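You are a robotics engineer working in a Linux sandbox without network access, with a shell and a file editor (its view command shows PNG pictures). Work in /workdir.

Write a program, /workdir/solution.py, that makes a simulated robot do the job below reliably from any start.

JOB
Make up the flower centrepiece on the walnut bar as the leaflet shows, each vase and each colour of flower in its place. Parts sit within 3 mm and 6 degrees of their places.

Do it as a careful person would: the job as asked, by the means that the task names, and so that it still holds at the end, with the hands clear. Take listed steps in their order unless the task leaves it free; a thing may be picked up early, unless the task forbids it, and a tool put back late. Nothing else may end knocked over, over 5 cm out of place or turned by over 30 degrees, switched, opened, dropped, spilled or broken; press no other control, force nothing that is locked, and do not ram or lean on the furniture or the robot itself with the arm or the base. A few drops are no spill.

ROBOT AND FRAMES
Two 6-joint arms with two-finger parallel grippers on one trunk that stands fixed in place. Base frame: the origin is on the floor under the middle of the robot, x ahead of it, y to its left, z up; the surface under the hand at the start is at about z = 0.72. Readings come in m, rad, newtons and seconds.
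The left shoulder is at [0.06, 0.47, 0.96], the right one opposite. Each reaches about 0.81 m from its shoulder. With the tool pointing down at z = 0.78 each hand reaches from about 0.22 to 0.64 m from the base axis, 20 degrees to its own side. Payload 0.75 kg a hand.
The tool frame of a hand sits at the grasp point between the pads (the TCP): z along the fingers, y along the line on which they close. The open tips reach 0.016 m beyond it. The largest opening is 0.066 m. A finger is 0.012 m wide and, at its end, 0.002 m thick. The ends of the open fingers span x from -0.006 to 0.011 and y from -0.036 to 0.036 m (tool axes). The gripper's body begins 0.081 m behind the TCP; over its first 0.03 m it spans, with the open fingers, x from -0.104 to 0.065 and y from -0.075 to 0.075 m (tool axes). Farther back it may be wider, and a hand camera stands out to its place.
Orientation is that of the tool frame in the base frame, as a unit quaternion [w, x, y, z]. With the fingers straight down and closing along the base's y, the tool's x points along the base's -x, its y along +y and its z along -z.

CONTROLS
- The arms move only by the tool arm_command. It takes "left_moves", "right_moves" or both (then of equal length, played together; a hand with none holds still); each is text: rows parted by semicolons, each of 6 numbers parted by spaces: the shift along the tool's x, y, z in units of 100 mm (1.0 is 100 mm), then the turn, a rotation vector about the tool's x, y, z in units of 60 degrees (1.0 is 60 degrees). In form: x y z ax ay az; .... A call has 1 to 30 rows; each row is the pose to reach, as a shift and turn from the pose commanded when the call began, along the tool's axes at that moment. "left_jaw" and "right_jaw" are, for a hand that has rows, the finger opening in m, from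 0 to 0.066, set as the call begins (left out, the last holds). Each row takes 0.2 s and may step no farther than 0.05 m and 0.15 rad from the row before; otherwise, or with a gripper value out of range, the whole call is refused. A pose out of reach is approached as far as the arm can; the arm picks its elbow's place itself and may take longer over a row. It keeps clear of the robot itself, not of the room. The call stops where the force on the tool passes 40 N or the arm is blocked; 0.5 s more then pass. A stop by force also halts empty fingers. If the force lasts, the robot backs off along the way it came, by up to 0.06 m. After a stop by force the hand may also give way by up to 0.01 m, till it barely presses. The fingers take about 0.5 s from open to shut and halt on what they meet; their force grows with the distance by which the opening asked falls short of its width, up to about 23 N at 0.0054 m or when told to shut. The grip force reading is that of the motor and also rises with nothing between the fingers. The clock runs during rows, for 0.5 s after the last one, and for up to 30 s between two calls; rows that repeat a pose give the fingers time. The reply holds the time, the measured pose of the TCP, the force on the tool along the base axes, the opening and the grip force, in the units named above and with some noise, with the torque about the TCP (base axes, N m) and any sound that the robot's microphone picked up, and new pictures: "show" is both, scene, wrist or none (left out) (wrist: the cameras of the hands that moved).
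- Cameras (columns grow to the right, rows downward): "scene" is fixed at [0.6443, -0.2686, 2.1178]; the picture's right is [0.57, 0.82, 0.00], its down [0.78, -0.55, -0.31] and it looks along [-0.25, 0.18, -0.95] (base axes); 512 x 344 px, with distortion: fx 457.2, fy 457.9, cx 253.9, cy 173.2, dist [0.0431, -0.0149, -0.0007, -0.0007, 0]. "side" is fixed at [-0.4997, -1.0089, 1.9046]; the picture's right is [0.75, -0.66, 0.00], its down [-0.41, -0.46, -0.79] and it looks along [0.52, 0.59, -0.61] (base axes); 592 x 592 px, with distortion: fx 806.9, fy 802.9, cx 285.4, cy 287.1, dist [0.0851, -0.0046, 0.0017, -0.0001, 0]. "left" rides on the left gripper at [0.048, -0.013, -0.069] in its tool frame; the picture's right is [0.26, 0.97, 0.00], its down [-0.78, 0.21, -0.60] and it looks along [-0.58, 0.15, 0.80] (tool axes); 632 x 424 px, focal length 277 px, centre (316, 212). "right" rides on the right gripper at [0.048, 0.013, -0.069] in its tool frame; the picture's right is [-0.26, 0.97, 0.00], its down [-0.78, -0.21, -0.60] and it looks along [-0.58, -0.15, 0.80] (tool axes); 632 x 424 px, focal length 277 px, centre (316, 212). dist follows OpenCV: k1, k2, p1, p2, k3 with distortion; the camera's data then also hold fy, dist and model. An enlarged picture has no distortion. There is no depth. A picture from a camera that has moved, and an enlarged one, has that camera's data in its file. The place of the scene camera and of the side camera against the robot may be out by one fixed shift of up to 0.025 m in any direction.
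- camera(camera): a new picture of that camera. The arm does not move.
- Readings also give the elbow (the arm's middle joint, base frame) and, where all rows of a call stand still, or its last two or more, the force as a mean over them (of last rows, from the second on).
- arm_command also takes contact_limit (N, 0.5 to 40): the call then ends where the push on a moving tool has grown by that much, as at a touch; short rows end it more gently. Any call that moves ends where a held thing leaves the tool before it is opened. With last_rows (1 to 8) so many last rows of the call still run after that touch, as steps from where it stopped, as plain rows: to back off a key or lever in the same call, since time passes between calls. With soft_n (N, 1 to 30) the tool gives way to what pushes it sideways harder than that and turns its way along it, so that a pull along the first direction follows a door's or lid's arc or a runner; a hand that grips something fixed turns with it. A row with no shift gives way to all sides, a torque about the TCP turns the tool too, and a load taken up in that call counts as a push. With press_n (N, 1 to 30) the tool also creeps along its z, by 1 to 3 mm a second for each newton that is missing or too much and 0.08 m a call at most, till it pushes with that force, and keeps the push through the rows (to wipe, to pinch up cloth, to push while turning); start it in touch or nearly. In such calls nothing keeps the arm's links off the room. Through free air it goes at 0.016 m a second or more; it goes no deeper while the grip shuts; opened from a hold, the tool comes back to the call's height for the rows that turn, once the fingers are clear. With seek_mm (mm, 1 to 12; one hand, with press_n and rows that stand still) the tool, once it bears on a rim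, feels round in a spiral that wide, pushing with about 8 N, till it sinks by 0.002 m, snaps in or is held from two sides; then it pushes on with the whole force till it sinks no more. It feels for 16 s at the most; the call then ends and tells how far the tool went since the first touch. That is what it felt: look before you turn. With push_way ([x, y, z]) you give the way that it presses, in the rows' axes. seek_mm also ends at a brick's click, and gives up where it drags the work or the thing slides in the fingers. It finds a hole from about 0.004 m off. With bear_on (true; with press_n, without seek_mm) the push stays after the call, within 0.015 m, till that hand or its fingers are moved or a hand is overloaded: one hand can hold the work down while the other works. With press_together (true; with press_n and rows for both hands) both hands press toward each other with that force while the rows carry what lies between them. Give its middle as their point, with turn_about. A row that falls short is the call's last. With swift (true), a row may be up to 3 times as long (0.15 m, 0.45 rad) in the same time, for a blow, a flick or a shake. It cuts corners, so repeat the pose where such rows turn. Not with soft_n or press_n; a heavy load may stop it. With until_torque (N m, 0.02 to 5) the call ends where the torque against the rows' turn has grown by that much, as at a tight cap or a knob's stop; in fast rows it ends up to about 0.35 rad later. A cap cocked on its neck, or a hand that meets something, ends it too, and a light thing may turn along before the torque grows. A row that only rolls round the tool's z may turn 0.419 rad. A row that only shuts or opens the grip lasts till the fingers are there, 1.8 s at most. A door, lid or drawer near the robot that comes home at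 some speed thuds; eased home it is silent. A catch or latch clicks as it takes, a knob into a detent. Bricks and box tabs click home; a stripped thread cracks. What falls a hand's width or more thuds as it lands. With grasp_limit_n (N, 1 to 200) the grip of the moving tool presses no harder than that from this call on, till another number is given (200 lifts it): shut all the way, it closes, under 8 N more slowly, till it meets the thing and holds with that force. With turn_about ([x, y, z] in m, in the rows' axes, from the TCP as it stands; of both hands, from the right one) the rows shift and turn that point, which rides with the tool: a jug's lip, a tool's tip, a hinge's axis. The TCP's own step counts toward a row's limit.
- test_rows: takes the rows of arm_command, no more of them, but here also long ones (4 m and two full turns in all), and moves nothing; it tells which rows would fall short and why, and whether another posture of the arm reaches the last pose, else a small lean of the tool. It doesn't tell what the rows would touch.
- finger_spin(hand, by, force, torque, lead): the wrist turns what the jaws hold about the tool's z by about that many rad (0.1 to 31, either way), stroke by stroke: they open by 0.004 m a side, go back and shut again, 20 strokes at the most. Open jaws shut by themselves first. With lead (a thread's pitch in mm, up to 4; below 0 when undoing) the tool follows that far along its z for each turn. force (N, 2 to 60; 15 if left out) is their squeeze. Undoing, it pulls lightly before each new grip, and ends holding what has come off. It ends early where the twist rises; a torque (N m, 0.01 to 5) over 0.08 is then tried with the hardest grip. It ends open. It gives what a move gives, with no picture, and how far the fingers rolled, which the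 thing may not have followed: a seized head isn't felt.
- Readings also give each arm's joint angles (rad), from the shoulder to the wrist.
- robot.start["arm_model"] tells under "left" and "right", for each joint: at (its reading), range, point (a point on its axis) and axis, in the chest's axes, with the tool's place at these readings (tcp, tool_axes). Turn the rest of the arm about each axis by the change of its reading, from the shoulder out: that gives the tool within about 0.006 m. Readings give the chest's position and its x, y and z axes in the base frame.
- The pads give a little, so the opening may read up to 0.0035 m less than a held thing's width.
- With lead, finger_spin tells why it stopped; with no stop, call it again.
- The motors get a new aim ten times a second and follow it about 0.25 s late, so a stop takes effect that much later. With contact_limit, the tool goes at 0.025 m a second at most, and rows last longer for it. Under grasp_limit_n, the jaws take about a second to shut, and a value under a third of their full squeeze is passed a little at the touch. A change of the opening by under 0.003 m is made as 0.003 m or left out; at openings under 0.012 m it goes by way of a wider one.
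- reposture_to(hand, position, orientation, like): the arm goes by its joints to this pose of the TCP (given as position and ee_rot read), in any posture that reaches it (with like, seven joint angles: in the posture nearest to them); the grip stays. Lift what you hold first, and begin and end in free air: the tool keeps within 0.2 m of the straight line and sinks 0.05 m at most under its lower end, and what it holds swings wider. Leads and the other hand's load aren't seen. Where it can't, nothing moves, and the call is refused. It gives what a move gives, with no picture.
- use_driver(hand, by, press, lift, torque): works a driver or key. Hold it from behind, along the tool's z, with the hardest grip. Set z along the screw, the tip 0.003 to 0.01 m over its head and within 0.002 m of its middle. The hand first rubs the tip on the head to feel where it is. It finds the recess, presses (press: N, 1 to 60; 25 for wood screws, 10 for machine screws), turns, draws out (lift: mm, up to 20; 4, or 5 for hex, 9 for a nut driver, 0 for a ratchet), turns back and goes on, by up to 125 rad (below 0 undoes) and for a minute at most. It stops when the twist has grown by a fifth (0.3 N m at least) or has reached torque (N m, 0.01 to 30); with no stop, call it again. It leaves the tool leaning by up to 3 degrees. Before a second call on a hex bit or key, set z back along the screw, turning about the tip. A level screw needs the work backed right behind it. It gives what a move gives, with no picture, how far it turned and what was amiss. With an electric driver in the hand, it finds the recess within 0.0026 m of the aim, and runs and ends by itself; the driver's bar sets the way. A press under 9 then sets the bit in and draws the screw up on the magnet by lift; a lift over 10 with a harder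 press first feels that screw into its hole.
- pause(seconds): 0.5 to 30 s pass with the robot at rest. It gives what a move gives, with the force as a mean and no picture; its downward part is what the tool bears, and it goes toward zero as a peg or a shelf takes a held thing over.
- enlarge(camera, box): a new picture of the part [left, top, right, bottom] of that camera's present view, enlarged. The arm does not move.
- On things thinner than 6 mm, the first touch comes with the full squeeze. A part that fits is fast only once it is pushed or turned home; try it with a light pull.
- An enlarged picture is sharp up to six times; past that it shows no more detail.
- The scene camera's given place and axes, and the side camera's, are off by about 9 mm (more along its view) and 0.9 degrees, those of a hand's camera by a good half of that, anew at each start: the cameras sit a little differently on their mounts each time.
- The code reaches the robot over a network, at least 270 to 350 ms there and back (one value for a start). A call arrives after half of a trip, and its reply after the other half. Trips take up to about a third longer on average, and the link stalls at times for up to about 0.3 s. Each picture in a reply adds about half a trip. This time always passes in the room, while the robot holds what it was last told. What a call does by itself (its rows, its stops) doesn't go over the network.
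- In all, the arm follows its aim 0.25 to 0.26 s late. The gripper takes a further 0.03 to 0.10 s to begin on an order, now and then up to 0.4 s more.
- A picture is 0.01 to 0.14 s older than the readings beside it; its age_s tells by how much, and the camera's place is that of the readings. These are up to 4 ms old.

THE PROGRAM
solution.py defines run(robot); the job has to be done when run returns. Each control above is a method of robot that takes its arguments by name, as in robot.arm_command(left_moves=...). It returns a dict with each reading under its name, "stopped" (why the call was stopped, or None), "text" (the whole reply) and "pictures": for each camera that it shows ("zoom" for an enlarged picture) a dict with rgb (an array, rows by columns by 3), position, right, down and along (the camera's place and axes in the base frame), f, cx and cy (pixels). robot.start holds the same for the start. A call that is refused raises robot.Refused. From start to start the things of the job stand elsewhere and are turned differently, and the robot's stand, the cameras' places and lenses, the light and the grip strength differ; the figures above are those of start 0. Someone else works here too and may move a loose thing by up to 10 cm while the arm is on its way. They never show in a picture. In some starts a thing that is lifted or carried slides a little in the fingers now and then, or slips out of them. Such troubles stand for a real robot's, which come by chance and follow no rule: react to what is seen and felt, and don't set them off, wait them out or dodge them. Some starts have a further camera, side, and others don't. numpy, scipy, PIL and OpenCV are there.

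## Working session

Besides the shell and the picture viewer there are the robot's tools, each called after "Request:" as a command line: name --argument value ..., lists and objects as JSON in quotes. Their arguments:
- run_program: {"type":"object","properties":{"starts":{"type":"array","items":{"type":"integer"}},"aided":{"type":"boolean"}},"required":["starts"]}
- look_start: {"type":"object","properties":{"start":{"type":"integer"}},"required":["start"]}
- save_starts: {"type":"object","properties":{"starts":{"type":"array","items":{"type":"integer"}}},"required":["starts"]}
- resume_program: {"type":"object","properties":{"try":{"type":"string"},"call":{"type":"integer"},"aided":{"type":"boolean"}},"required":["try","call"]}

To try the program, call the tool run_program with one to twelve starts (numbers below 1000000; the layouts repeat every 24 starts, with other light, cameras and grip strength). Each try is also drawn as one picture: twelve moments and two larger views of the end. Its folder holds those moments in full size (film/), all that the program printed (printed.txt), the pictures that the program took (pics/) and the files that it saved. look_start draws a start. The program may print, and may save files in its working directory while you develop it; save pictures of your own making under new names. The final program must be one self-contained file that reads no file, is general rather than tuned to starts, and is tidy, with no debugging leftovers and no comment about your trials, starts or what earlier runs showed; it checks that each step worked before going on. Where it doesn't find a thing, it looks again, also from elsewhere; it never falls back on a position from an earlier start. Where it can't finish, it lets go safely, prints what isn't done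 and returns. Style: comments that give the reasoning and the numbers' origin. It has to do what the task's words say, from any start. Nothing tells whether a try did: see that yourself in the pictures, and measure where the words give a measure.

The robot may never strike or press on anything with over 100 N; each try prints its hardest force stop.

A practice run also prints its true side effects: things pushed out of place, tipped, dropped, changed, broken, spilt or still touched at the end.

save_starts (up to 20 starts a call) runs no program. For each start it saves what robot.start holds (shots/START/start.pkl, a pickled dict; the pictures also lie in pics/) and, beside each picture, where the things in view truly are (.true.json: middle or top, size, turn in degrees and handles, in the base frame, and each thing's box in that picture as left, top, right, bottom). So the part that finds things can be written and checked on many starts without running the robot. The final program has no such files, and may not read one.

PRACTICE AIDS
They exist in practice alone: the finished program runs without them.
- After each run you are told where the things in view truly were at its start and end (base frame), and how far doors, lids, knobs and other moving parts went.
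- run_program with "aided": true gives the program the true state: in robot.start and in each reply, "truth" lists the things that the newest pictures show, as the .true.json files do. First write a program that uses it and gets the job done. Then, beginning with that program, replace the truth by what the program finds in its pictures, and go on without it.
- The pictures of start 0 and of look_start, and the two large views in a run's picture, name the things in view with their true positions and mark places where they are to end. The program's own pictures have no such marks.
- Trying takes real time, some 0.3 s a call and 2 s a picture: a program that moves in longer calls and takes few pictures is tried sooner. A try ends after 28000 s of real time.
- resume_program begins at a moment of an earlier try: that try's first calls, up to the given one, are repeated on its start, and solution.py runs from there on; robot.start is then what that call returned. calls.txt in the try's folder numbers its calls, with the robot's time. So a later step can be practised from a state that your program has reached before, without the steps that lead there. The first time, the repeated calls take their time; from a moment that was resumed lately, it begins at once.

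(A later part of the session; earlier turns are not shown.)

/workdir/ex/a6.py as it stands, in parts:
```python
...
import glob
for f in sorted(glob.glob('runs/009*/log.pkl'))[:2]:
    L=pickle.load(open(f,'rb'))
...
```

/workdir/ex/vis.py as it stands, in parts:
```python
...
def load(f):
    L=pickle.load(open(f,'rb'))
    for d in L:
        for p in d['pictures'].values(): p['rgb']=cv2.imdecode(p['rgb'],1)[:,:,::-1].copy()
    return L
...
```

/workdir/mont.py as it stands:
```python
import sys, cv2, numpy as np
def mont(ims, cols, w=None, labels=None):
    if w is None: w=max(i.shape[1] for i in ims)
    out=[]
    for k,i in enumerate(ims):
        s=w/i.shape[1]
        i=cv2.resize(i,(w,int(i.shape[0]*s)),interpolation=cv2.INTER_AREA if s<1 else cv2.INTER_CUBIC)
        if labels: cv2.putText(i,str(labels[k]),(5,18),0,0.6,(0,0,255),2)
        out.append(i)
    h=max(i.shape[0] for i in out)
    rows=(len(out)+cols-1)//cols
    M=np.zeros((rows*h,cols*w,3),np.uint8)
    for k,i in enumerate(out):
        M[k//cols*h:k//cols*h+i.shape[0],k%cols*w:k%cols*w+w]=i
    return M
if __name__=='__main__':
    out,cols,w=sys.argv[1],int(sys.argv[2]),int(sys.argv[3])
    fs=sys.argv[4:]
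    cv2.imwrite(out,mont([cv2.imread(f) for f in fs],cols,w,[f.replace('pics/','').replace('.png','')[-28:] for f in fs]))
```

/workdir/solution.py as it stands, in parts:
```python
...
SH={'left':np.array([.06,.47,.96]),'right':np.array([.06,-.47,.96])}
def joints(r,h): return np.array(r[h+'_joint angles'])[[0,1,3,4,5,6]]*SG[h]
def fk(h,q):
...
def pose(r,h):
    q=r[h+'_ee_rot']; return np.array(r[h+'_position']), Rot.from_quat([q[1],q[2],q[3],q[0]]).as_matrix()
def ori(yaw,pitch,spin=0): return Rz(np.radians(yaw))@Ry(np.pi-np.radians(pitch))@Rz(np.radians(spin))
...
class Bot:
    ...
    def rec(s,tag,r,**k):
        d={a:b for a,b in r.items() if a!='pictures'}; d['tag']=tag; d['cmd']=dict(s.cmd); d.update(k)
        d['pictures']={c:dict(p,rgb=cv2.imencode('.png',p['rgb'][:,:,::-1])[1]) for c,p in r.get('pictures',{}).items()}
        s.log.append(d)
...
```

```bash
cd /workdir; mkdir -p src
cat > src/a_head.py <<'E'
"""Make up the flower centrepiece on the walnut bar.

The leaflet's steps, in order: three tall vases, four short vases, three candle cups, three
tealights, then the red, the yellow and the white flowers.

The sockets leave half a millimetre of play, far less than the error of the arms' readings, so
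the program first calibrates both arms and all cameras on the bar, whose shape is known.  Parts
are found by the scene camera, measured again by the hand that takes them, and watched from the
side by the other hand while they go in.  All lengths are in metres, all angles in radians.
"""
import copy

import cv2
import numpy as np
from scipy.spatial.transform import Rotation

UP = np.array([0.0, 0.0, 1.0])
TABLE = 0.72  # the calibration ties the world frame to the table top at this height


class Setback(Exception):
    """A step did not work out; the job looks at the table again and makes a new plan."""


def unit(v):
    return v / np.maximum(np.linalg.norm(v, axis=-1, keepdims=True), 1e-12)


def norm(v):
    return np.linalg.norm(v, axis=-1)


def turn(axis, angle):
    """Rotation matrices about coordinate axis 0, 1 or 2, for one angle or an array of them."""
    angle = np.asarray(angle, float)
    i, j = (axis + 1) % 3, (axis + 2) % 3
    m = np.zeros(angle.shape + (3, 3))
    m[..., axis, axis] = 1
    m[..., i, i] = m[..., j, j] = np.cos(angle)
    m[..., j, i] = np.sin(angle)
    m[..., i, j] = -m[..., j, i]
    return m


def from_rotvec(v):
    return cv2.Rodrigues(np.asarray(v, float))[0]


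def to_rotvec(m):
    return Rotation.from_matrix(m).as_rotvec()


def frame_about(axis):
    """A right-handed frame whose z is the given axis; the identity for an upright one."""
    swing = np.cross(UP, axis)
    if norm(swing) < 1e-9:
        return np.eye(3) if axis[2] > 0 else turn(0, np.pi)
    return from_rotvec(unit(swing) * np.arctan2(norm(swing), axis[2]))


def angle_between(a, b):
    return np.arccos(np.clip(np.sum(unit(a) * unit(b), -1), -1, 1))


def tool_axes(heading, pitch):
    """Fingers down, then raised by pitch toward the heading; the hand's camera is underneath."""
    return turn(2, heading) @ turn(1, np.pi - np.asarray(pitch))


def grid(*axes):
    """All combinations of the given values, one to a row."""
    return np.stack(np.meshgrid(*axes, indexing="ij"), -1).reshape(-1, len(axes))


def ring(count):
    a = (np.arange(count) + 0.3) * 2 * np.pi / count
    return np.stack([np.cos(a), np.sin(a), 0 * a], 1)
E
cat > src/b_arm.py <<'E'


# ---------------------------------------------------------------------------------- the arms

# Link lengths as robot.start["arm_model"] gives them; the upper arm is cranked by 0.05955.
UPPER, CRANK = np.hypot(0.3, 0.05955), np.arctan2(0.05955, 0.3)
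FOREARM, HAND = 0.3, 0.19974
# The joint ranges used: inside the arm's own, and away from the two singular postures
# (elbow stretched at CRANK, wrist straight at 0), where the controller would swing.
JOINT_LOW = np.array([-2.0, -1.5, 0.46, -2.75, 0.24, -2.85])
JOINT_HIGH = np.array([2.0, 1.17, 2.95, 2.75, 2.08, 2.85])
# Half the dead band that friction gives each joint, measured by moving it to and fro.
FRICTION = np.array([0.0045, 0.010, 0.007, 0.005, 0.003, 0.004])
JAW_MAX = 0.066
# Spread expected of: six joint zeros, the shoulder's place, the camera's place and its aim.
CALIBRATION_SPREAD = np.array([0.012] * 3 + [0.05] * 3 + [0.004] * 3 + [0.006] * 3 + [0.01] * 3)


def links(q):
    """Elbow, wrist and TCP (from the shoulder) and the tool's axes, for one or many postures."""
    waist = turn(2, q[..., 0])
    elbow = (waist @ turn(1, q[..., 1] + CRANK))[..., 2] * UPPER
    forearm = waist @ turn(1, q[..., 1] + q[..., 2])
    wrist = elbow + forearm[..., 2] * FOREARM
    axes = forearm @ turn(2, q[..., 3]) @ turn(1, q[..., 4]) @ turn(2, q[..., 5])
    return elbow, wrist, wrist + axes[..., 2] * HAND, axes


def reach_to(wrist):
    """The first three joints that put the wrist there, elbow up; stretched if it is too far."""
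    out = np.hypot(wrist[..., 0], wrist[..., 1])
    cos = np.clip((np.sum(wrist ** 2, -1) - UPPER ** 2 - FOREARM ** 2) / (2 * UPPER * FOREARM), -1, 1)
    bend = np.arccos(cos)
    lean = np.arctan2(out, wrist[..., 2]) - np.arctan2(FOREARM * np.sin(bend), UPPER + FOREARM * cos)
    return np.stack([np.arctan2(wrist[..., 1], wrist[..., 0]), lean - CRANK, bend + CRANK], -1)


class Arm:
    """One arm.  Poses and postures here are true ones: the readings plus the calibration."""

    def __init__(self, robot, side):
        self.robot, self.side = robot, side
        model = robot.start["arm_model"][side]
        self.mount = np.add(robot.start["chest position"], model["point"][1])
        self.out = 1 if side == "left" else -1  # the sign of y on this arm's side
        self.mirror = np.array([-self.out, 1, 1, -self.out, 1, -self.out], float)
        self.calibration = np.zeros(15)
        self.held = None  # the part in the fingers
        self.grip = None  # its foot and axis in tool axes
        self.read(robot.start)
        self.jaw = JAW_MAX
        self.aim = self.joints.copy()  # the joint readings last commanded
        self.sag = np.zeros(6)  # reading less aim, at the middle of the dead band
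        self.side_of_band = np.zeros(6)

    def read(self, reply):
        """Take in the readings.  The joint angles are coarse, so the pose reading refines them."""
        w, x, y, z = reply[self.side + "_ee_rot"]
        axes = Rotation.from_quat([x, y, z, w]).as_matrix()
        q = np.array(reply[self.side + "_joint angles"])[[0, 1, 3, 4, 5, 6]] * self.mirror
        _, _, tcp, turned = links(q + np.vstack([np.zeros(6), 1e-5 * np.eye(6)]))
        # Errors in units of the readings' steadiness: 0.1 mm, 0.7 mrad, and 0.6 mrad a joint.
        error = np.hstack([(tcp + self.mount - reply[self.side + "_position"]) / 1e-4,
                           to_rotvec(turned @ axes.T) / 7e-4])
        slope = (error[1:] - error[0]).T / 1e-5
        self.joints = q - np.linalg.solve(slope.T @ slope + np.eye(6) / 6e-4 ** 2, slope.T @ error[0])
        self.width = reply[self.side + "_grip_width"]

    @property
    def shoulder(self):
        return self.mount + self.calibration[6:9]

    @property
    def q(self):
        return self.joints + self.calibration[:6]

    def pose(self, q=None):
        _, _, tcp, axes = links(self.q if q is None else q)
        return tcp + self.shoulder, axes

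    def solve(self, tcp, axes):
        """The posture for a pose (or for arrays of poses), with the wrist bent the usual way."""
        first = reach_to(tcp - axes[..., 2] * HAND - self.shoulder)
        m = np.swapaxes(turn(2, first[..., 0]) @ turn(1, first[..., 1] + first[..., 2]), -1, -2) @ axes
        last = [np.arctan2(m[..., 1, 2], m[..., 0, 2]), np.arccos(np.clip(m[..., 2, 2], -1, 1)),
                np.arctan2(m[..., 2, 1], -m[..., 2, 0])]
        return np.concatenate([first, np.stack(last, -1)], -1)

    def room(self, q):
        """How far the posture is inside the ranges used; below zero it is not to be taken."""
        q = q - self.calibration[:6]
        return np.minimum(q - JOINT_LOW, JOINT_HIGH - q).min(-1)

    def settle_at(self, q):
        """Go to a posture by the one absolute command, after which the aim is known exactly."""
        self.aim = q - self.calibration[:6]
        _, _, tcp, axes = links(self.aim)
        x, y, z, w = Rotation.from_matrix(axes).as_quat()
        self.read(self.robot.reposture_to(
            hand=self.side, position=(tcp + self.mount).tolist(), orientation=[w, x, y, z],
            like=np.insert(self.aim * self.mirror, 2, 0.0).tolist()))
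        self.sag = self.joints - self.aim
        self.side_of_band = np.zeros(6)

    def send(self, aims, jaw=None, **options):
        """Command joint readings, one to a row; steps too long for a row are split."""
        rows = [self.aim]
        for aim in aims:
            _, _, tcp, axes = links(np.array([rows[-1], aim]))
            count = int(max(norm(tcp[1] - tcp[0]) / 0.042, norm(to_rotvec(axes[0].T @ axes[1])) / 0.125,
                            abs(aim - rows[-1]).max() / 0.2)) + 1
            rows += list(np.linspace(rows[-1], aim, count + 1)[1:])
        if jaw is not None:
            self.jaw = float(np.clip(jaw, 0, JAW_MAX))
            options[self.side + "_jaw"] = self.jaw
        for first in range(1, len(rows), 30):
            _, _, tcp, axes = links(np.array(rows[first - 1:first + 30]))
            moves = np.hstack([(tcp[1:] - tcp[0]) @ axes[0] / 0.1,
                               to_rotvec(axes[0].T @ axes[1:]) / (np.pi / 3)])
            options[self.side + "_moves"] = ";".join(" ".join("%.6f" % v for v in row) for row in moves)
            reply = self.robot.arm_command(**options)
            self.read(reply)
            self.aim = rows[min(first + 29, len(rows) - 1)]
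            if reply["stopped"]:
                note("STOP", self.side, reply["text"])  #DBG
                self.aim = self.joints - self.sag
                self.side_of_band = np.zeros(6)
                raise Setback("the %s arm stopped: %s" % (self.side, reply["stopped"]))
        return reply

    def aims_for(self, path):
        """Aims that lead each joint by its friction, on the side to which it is moving."""
        aims, last = [], self.q
        for q in path:
            moves = abs(q - last) > 0.0008
            self.side_of_band = np.where(moves, np.sign(q - last), self.side_of_band)
            last = np.where(moves, q, last)
            aims.append(q - self.calibration[:6] - self.sag + self.side_of_band * FRICTION)
        return aims

    def follow(self, path, learn=0.7, **options):
        """Follow postures through free air, and learn from the end how the joints sag here."""
        reply = self.send(self.aims_for(path), **options)
        self.sag = np.clip(self.sag + learn * (self.q - path[-1]), -0.05, 0.05)
        return reply

    def line(self, tcp, axes, step):
        """Postures along the straight line from the present pose, slowing down at its end."""
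        here, turned = self.pose()
        swing = to_rotvec(turned.T @ axes)
        count = int(max(norm(tcp - here), 0.2 * norm(swing)) / step) + 1
        share = np.r_[np.arange(1, count) / count, 1 - 0.3 / count, 1] if count > 1 else np.ones(1)
        path = self.solve(here + share[:, None] * (tcp - here),
                          turned @ Rotation.from_rotvec(share[:, None] * swing).as_matrix())
        if self.room(path[-1]) < -0.16 or abs(np.diff(np.vstack([self.q, path]), axis=0)).max() > 0.7:
            raise Setback("the %s arm cannot follow the line" % self.side)
        return list(path)

    def glide(self, tcp, axes, step=0.008, **options):
        return self.follow(self.line(tcp, axes, step), **options)

    def home_in(self, tcp, axes, within=0.001, point=np.zeros(3), tries=8):
        """Bring a point of the tool (given in its axes) to where it lies at this pose.

        Every joint moves in small jumps, so once the tool's direction is good to about half a
        degree the wrist joints are left at rest and the three big joints do the rest.
        """
        goal = tcp + axes @ point
        for _ in range(tries):
            here, turned = self.pose()
            aimed = norm(to_rotvec(turned.T @ axes)) < 0.013
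            miss = goal - here - turned @ point
            if aimed and norm(miss * [1, 1, 0.6]) < within:
                break
            if aimed:
                near, near_axes = self.pose(self.q + 1e-4 * np.eye(6)[:3])
                slope = (near + near_axes @ point - here - turned @ point).T / 1e-4
                self.side_of_band[3:] *= 0.5
                q = self.q + np.r_[np.linalg.solve(slope.T @ slope + 0.002 * np.eye(3), slope.T @ miss), 0, 0, 0]
            else:
                q = self.solve(tcp, axes)
            self.follow([q], learn=0.6)
        here, turned = self.pose()
        return norm(goal - here - turned @ point)

    def set_jaw(self, width, **options):
        """Open or shut on the spot; four rows cover the fingers' delay and travel."""
        return self.send([self.aim] * 4, jaw=width, **options)

    def swing(self, start, goal, rise=0.0, count=24):
        """Postures for a long move: the wrist sweeps round the shoulder, with a hump of rise."""
        share = np.linspace(0, 1, count + 1)[1:]
        share = (share ** 2 * (3 - 2 * share))[:, None]
        path = start + share * (goal - start)
        _, wrist, _, _ = links(np.array([start, goal]))
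        ends = np.stack([np.hypot(wrist[:, 0], wrist[:, 1]), wrist[:, 2]], 1)
        out, height = (ends[0] + share * (ends[1] - ends[0])).T
        height = height + rise * np.sqrt(np.sin(np.pi * share[:, 0]).clip(0))
        out = np.minimum(out, np.sqrt(np.maximum(max(0.595, norm(wrist).max()) ** 2 - height ** 2, 0.01)))
        path[:, :3] = reach_to(np.stack([out * np.cos(path[:, 0]), out * np.sin(path[:, 0]), height], 1))
        return path

    def parked(self):
        """Folded beside the shoulder, out of the scene camera's way and the other arm's."""
        return self.solve(self.mount + [0.17, 0.02 * self.out, 0.14], tool_axes(0.1 * self.out, 0.1))
E
cat > src/c_view.py <<'E'


# --------------------------------------------------------------------- pictures and edge fits

class View:
    """A picture with its camera.  For a hand's camera, arm and joints tell where it was."""

    def __init__(self, picture, arm=None):
        self.rgb = np.asarray(picture["rgb"])
        self.eye = np.array(picture["position"], float)
        u, _, vt = np.linalg.svd(np.array([picture["right"], picture["down"], picture["along"]]).T)
        self.axes = u @ vt
        self.focal = np.array([picture["f"], picture.get("fy", picture["f"])], float)
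        self.centre = np.array([picture["cx"], picture["cy"]]) - 0.5  # pixel centres are whole
        self.lens = picture.get("dist")
        self.smooth = cv2.GaussianBlur(self.rgb.astype(np.float32), (0, 0), 0.7)
        self.arm = arm
        if arm:
            self.joints = arm.joints.copy()
            _, _, tcp, axes = links(self.joints)
            self.on_tool = axes.T @ (self.eye - tcp - arm.mount), axes.T @ self.axes
            self.eye, self.axes = self.placed(arm.calibration)

    def placed(self, calibration):
        _, _, tcp, axes = links(self.joints + calibration[:6])
        eye = self.arm.mount + calibration[6:9] + tcp + axes @ (self.on_tool[0] + calibration[9:12])
        return eye, axes @ from_rotvec(calibration[12:]) @ self.on_tool[1]

    def at(self, eye, axes):
        other = copy.copy(self)
        other.eye, other.axes = eye, axes
        return other

    def nudged(self, x):
        return self.at(self.eye + x[:3], from_rotvec(x[3:6]) @ self.axes)

    def project(self, points):
        d = (points - self.eye) @ self.axes
        p = d[..., :2] / np.maximum(d[..., 2:], 1e-3)
        if self.lens is not None:
            k1, k2, p1, p2 = self.lens[:4]
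            r2 = np.minimum(np.sum(p ** 2, -1, keepdims=True), 2.0)
            p = p * (1 + k1 * r2 + k2 * r2 ** 2 + 2 * (p @ [p2, p1])[..., None]) + r2 * [p2, p1]
        return p * self.focal + self.centre

    def inside(self, pixels, border=3):
        return np.all((pixels > border) & (pixels < np.array(self.rgb.shape[1::-1]) - 1 - border), -1)

    def scale(self, point):
        """Pixels to a metre at that point."""
        return self.focal[0] / max((point - self.eye) @ self.axes[:, 2], 0.03)

    def plan(self, xs, ys, z, image=None):
        """The picture as seen from above on the level z; rows run along xs, columns along ys."""
        pixels = self.project(grid(xs, ys, [z])).reshape(len(xs), len(ys), 2)
        return sample(self.smooth if image is None else image, pixels), self.inside(pixels, 1)


def sample(image, pixels):
    """Interpolated values at an array of pixels of any shape."""
    flat = pixels.reshape(-1, 2).astype(np.float32)
    padded = np.vstack([flat, np.zeros((-len(flat) % 1024, 2), np.float32)]).reshape(-1, 1024, 2)
    values = cv2.remap(image, padded, None, cv2.INTER_LINEAR, borderMode=cv2.BORDER_REPLICATE)
    return values.reshape((-1,) + image.shape[2:])[:len(flat)].reshape(pixels.shape[:-1] + image.shape[2:])


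class Outline:
    """Points on a thing's edges.  At each: the edge's direction, the way out of the thing,
    whether the picture gets lighter (+1) or darker (-1) that way or either (0), and whether
    the edge faces the camera."""

    def __init__(self, pieces):
        columns = zip(*[(p, np.broadcast_to(t, p.shape), np.broadcast_to(o, p.shape),
                         np.broadcast_to(s, len(p)), np.broadcast_to(f, len(p))) for p, t, o, s, f in pieces])
        self.points, self.along, self.out, self.step, self.facing = map(np.concatenate, columns)

    def in_picture(self, view):
        pixels = view.project(self.points)
        across = unit((view.project(self.points + 1e-4 * self.along) - pixels)[:, ::-1] * [1, -1])
        outward = np.sum((view.project(self.points + 1e-4 * self.out) - pixels) * across, 1)
        return pixels, across * np.where(outward < 0, -1, 1)[:, None]


def find_edges(view, pixels, across, step, reach):
    """The best colour edge within reach pixels of each point, and whether there is one."""
    s = np.arange(-reach - 1.5, reach + 1.51, 0.5)
    line = pixels[:, None] + across[:, None] * s[:, None]
    side = across[:, None, ::-1] * [1, -1]
    profile = np.mean([sample(view.smooth, line + k * side) for k in (-1.5, 0, 1.5)], 0)
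    change = profile[:, 2:] - profile[:, :-2]
    strength = norm(change) * (step[:, None] * change.sum(2) >= 0)
    left, middle, right = strength[:, :-2], strength[:, 1:-1], strength[:, 2:]
    s = s[2:-2]
    score = np.sqrt(middle) * (middle > left) * (middle >= right) * np.exp(-0.5 * (s / reach) ** 2)
    best = (np.arange(len(pixels)), score.argmax(1))
    a, b, c = left[best], middle[best], right[best]
    shift = s[best[1]] + np.clip(0.25 * (a - c) / np.minimum(a - 2 * b + c, -1e-6), -0.5, 0.5)
    return pixels + across * shift[:, None], (score[best] > 0) & (b > 2.5)  # grain stays below 2.5


class Sight:
    """One thing in one picture, as a function of the unknowns with the given indices.

    model(x) gives the view and the thing; hidden(points) tells which points are covered.
    """

    def __init__(self, model, unknowns, hidden=None):
        self.model, self.unknowns, self.hidden = model, list(unknowns), hidden
        self.seen = None

    def match(self, x, reach):
        view, thing = self.model(x)
        outline = thing.outline(view.eye)
        pixels, across = outline.in_picture(view)
        if self.seen is None or self.hidden is None:
            self.seen = ~self.hidden(outline.points) if self.hidden else np.ones(len(pixels), bool)
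        self.shown = self.seen & outline.facing & view.inside(pixels)
        edges, found = find_edges(view, pixels, across, outline.step, reach)
        self.used = self.shown & found
        self.edges, self.across = edges[self.used], across[self.used]

    def misses(self, x):
        view, thing = self.model(x)
        return np.sum((view.project(thing.outline(view.eye).points[self.used]) - self.edges) * self.across, 1)

    def agreement(self, x):
        """How many of the points in sight have an edge within a pixel, and how many there are."""
        return int(np.sum(abs(self.misses(x)) < 1.0)), int(self.shown.sum())


def fit(sights, x, spread, reaches=(6, 4, 3, 2, 2), mean=0.0):
    """Pull outlines onto the pictures' edges (robust Gauss-Newton, with a prior about mean).

    Neighbouring points share their errors, so each counts as if good to only one pixel.
    Returns the unknowns and their covariance.
    """
    x, spread = np.array(x, float), np.asarray(spread, float)
    for reach in reaches:
        linear = []
        for sight in sights:
            if reach:
                sight.match(x, reach)
            miss = sight.misses(x)
            slope = np.zeros((len(miss), len(x)))
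            for i in sight.unknowns:
                slope[:, i] = (sight.misses(x + 1e-5 * (np.arange(len(x)) == i)) - miss) / 1e-5
            linear.append((miss, slope))
        miss, slope = map(np.concatenate, zip(*linear))
        step = np.zeros(len(x))
        for softness in (0.5, 0.35, 0.25, 0.25):
            weight = 1 / (1 + ((miss + slope @ step) / (softness * (reach or 2))) ** 2)
            information = slope.T @ (slope * weight[:, None]) + np.diag(spread ** -2)
            step = -np.linalg.solve(information, slope.T @ (weight * miss) + (x - mean) / spread ** 2)
        x += step
    return x, np.linalg.inv(information)
E
cat > src/d_things.py <<'E'


# ---------------------------------------------------------------------------------- the things

# The bar, measured in enlarged pictures.  Its x runs from the leaflet's left to its right, its
# y away from the robot: seven vase sockets at the back, three cup sockets in front.
BAR_HALF = np.array([0.185, 0.060, 0.015])
BAR_TOP = TABLE + 0.030
SOCKETS = np.array([[0.052 * k, 0.028, 0] for k in range(-3, 4)] + [[0.104 * k, -0.026, 0] for k in (-1, 0, 1)])
SOCKET_RADII = [0.0134] * 7 + [0.0234] * 3


def box_distance(points, middle, axes, half):
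    d = abs((points - middle) @ axes) - half
    return norm(np.maximum(d, 0)) + np.minimum(d.max(-1), 0)


class Bar:
    def __init__(self, x, y, yaw):
        self.place = np.array([x, y, yaw], float)
        self.axes = turn(2, yaw)
        self.top = np.array([x, y, BAR_TOP])
        self.filled = ()  # sockets with a part in them, whose rims say nothing

    def moved(self, x):
        other = Bar(*(self.place + x))
        other.filled = self.filled
        return other

    def socket(self, index):
        return self.top + self.axes @ SOCKETS[index]

    def outline(self, eye):
        pieces = []
        for index, radius in enumerate(SOCKET_RADII):
            out = ring(28 if index < 7 else 40) @ self.axes.T
            pieces.append((self.socket(index) + radius * out, out[:, [1, 0, 2]] * [-1, 1, 0], out,
                           1, index not in self.filled))
        for i, count in ((0, 22), (1, 64)):
            along = self.axes[:, 1 - i]
            run = np.linspace(-0.96, 0.96, count)[:, None] * BAR_HALF[1 - i] * along
            for out in (self.axes[:, i], -self.axes[:, i]):
                middle = self.top + BAR_HALF[i] * out
                # Where the side is in view the edge lies between two faces of walnut;
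                # elsewhere the lighter table begins there.
                pieces.append((middle + run, along, out, int((eye - middle) @ out < 0), True))
        return Outline(pieces)

    def distance(self, points):
        return box_distance(points, self.top - BAR_HALF[2] * UP, self.axes, BAR_HALF)

    def probes(self, gap):
        """Pairs of points astride the edges, the first of each on the lighter side."""
        outline = self.outline(self.top + UP)
        keep = np.repeat([i not in self.filled for i in range(11)], [28] * 7 + [40] * 3 + [172])
        points, out = outline.points[keep][::2], outline.out[keep][::2]
        return points + gap * out, points - gap * out


def lightness(view, blur):
    return np.log(cv2.GaussianBlur(view.rgb[..., 1].astype(np.float32), (0, 0), blur) + 10)


def spot_bar(view, filled=()):
    """Search the whole table for the bar: dark sockets in a slab that is darker than the table."""
    xs, ys = np.arange(0.15, 0.95, 0.002), np.arange(-0.6, 0.6, 0.002)
    picture, _ = view.plan(xs, ys, BAR_TOP, lightness(view, 0.7))
    slopes = [cv2.Sobel(picture, cv2.CV_32F, *order) / 8 for order in ((0, 1), (1, 0))]
    size = np.hypot(*slopes) + 0.03  # edges count by their direction, hardly by their contrast
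    best = (-1.0, None)
    for yaw in np.radians(np.arange(-130, -49, 2)):
        bar = Bar(0, 0, yaw)
        outline = bar.outline(UP * 2)
        keep = outline.facing & np.repeat([i not in filled for i in range(11)], [28] * 7 + [40] * 3 + [172])
        cells = np.round(outline.points[keep, :2] / 0.002).astype(int) + 100
        score = 0
        for i in (0, 1):
            kernel = np.zeros((201, 201), np.float32)
            np.add.at(kernel, tuple(cells.T), outline.out[keep, i] / keep.sum())
            score = score + cv2.filter2D(slopes[i] / size, -1, kernel, borderType=cv2.BORDER_CONSTANT)
        row, column = np.unravel_index(score.argmax(), score.shape)
        if score.max() > best[0]:
            best = (score.max(), Bar(xs[row], ys[column], yaw))
    note("spot_bar", best[0], best[1].place)  #DBG
    best[1].filled = filled
    return best[1] if best[0] > 0.25 else None


def first_aim(view, bar, hidden):
    """A rough camera correction for an uncalibrated hand: slide the bar's pattern over the picture.

    The range covers 6 degrees of wrist error together with the scene camera's 35 mm.
    """
    picture = lightness(view, 1.5)
    light, dark = bar.probes(0.004)
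    shifts = grid(*[np.arange(-72, 73, 3)] * 2)[:, None]
    open_air = (~hidden).astype(np.float32)
    best = (-np.inf,)
    for rise, roll in grid([-0.03, -0.015, 0, 0.015, 0.03], np.radians(np.arange(-8, 9, 2))):
        trial = view.nudged(np.r_[0, 0, rise, 0, 0, roll])
        a, b = trial.project(light) + shifts, trial.project(dark) + shifts
        contrast = np.clip(sample(picture, a) - sample(picture, b), -0.25, 0.25)
        score = np.sum(contrast * sample(open_air, b) * view.inside(b), 1)
        if score.max() > best[0]:
            best = (score.max(), trial.project(dark) + shifts[score.argmax()])
    x, keep = np.zeros(6), view.inside(best[1])
    for _ in range(4):
        trials = [view.nudged(x + d).project(dark[keep]).ravel() for d in np.vstack([np.zeros(6), 1e-5 * np.eye(6)])]
        slope = (np.array(trials[1:]) - trials[0]).T / 1e-5
        hold = np.diag([1e5] * 3 + [1e3] * 3)
        x += np.linalg.solve(slope.T @ slope + hold, slope.T @ (best[1][keep].ravel() - trials[0]) - hold @ x)
    return x
E
cat > harness.py <<'E'


# ---- development harness (not part of the final program) ----
import pickle as _pk, time as _tm, traceback as _tb
np.set_printoptions(precision=4, suppress=True, linewidth=200)
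_S = {'n': 0, 'f': None, 't': 0}
def note(*a):
    s = '[%d %.0fs] ' % (_S['n'], _S['t']) + ' '.join(('%.4f' % x if isinstance(x, float) else str(x)) for x in a)
    if _S['f']: _S['f'].write(s + '\n'); _S['f'].flush()
    else: print(s)
def _pack(r):
    d = dict(r); d['pictures'] = {c: dict(p, rgb=cv2.imencode('.png', np.asarray(p['rgb']), [cv2.IMWRITE_PNG_COMPRESSION, 1])[1]) for c, p in (r.get('pictures') or {}).items()}
    return d
class _Logged:
    def __init__(s, robot):
        s.r = robot; s.start = robot.start; s.Refused = robot.Refused; s.f = open('log.pkl', 'wb'); _pk.dump(('start', {}, _pack(s.start)), s.f)
    def __getattr__(s, name):
        def call(**k):
            _S['n'] += 1
            try: r = getattr(s.r, name)(**k)
            except s.Refused as e:
                _pk.dump((name, k, {'refused': str(e)}), s.f); s.f.flush(); note('REFUSED', name, e); raise
            _S['t'] = r.get('time', _S['t']); _pk.dump((name, k, _pack(r)), s.f); s.f.flush(); return r
        return call
_run = run
def run(robot):
    _S['f'] = open('notes.txt', 'w'); t0 = _tm.time()
    try: _run(_Logged(robot))
    except Exception:
        note(_tb.format_exc()); print('CRASH', _tb.format_exc()[-300:])
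    note('END real %.0f s cpu %.0f s' % (_tm.time() - t0, _tm.process_time()))
E
cat > build.py <<'E'
import glob,sys,re
src=''.join(open(f).read() for f in sorted(glob.glob('/workdir/src/[a-y]_*.py')))
mode=sys.argv[1] if len(sys.argv)>1 else 'dev'
if mode=='final':
    src=''.join(l for l in src.splitlines(True) if not l.rstrip().endswith('#DBG'))
else:
    if len(sys.argv)>2: src+=open(sys.argv[2]).read()
    src+=open('/workdir/harness.py').read()
compile(src,'solution.py','exec')
open('/workdir/solution.py','w').write(src); print(len(src.splitlines()),'lines')
E
cat > dev.py <<'E'
"""offline helpers: S=code() current sources; log(run); replay(run, upto)"""
import glob,pickle,cv2,numpy as np,types,sys,os
from mont import mont
def code(path=None,extra=None):
    src=open(path).read() if path else ''.join(open(f).read() for f in sorted(glob.glob('/workdir/src/[a-y]_*.py')))+(open(extra).read() if extra else '')+open('/workdir/harness.py').read()
    m=types.ModuleType('sol'); sys.modules['sol']=m; open('/tmp/sol_%d.py'%os.getpid(),'w').write(src); exec(compile(src,'/tmp/sol_%d.py'%os.getpid(),'exec'),m.__dict__); return m
def rundir(r): return sorted(glob.glob(f'/workdir/runs/*{r}'))[-1]
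def log(r):
    out=[]; f=open(rundir(r)+'/log.pkl','rb')
    while True:
        try: out.append(pickle.load(f))
        except Exception: return out
def unpack(r):
    d=dict(r); d['pictures']={c:dict(p,rgb=cv2.imdecode(p['rgb'],1)) for c,p in r.get('pictures',{}).items()}; return d
class Halt(BaseException): pass
class Replay:
    class Refused(Exception): pass
    def __init__(s,L,S,upto=10**9): s.L=L; s.i=0; s.start=unpack(L[0][2]); s.upto=upto; s.S=S
    def __getattr__(s,name):
        def call(**k):
            if s.i>=s.upto or s.i+1>=len(s.L): raise Halt()
            s.i+=1; n,a,r=s.L[s.i]; s.S._S['n']=s.i
            if n!=name: print('DIVERGED at',s.i,n,name); raise Halt()
            if 'refused' in r: raise s.Refused(r['refused'])
            return unpack(r)
        return call
def save(ims,cols,w=None,f='/workdir/v/m.png',labels=None):
    cv2.imwrite(f,mont([np.ascontiguousarray(np.clip(i,0,255).astype(np.uint8)[:,:,::-1]) for i in ims],cols,w,labels))
def draw(sight,x,im=None,k=1):
    view,thing=sight.model(x); im=cv2.resize(view.rgb,None,fx=k,fy=k,interpolation=cv2.INTER_CUBIC) if im is None else im
    px=view.project(thing.outline(view.eye).points); good=np.zeros(len(px),bool); good[np.where(sight.used)[0][abs(sight.misses(x))<1]]=True
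    for p,g in zip(px[sight.shown],good[sight.shown]): cv2.circle(im,tuple(np.round((p+.5)*k-.5).astype(int)),1,(0,255,0) if g else (255,0,255),-1)
    return im
E
```

```text
(no output)
```

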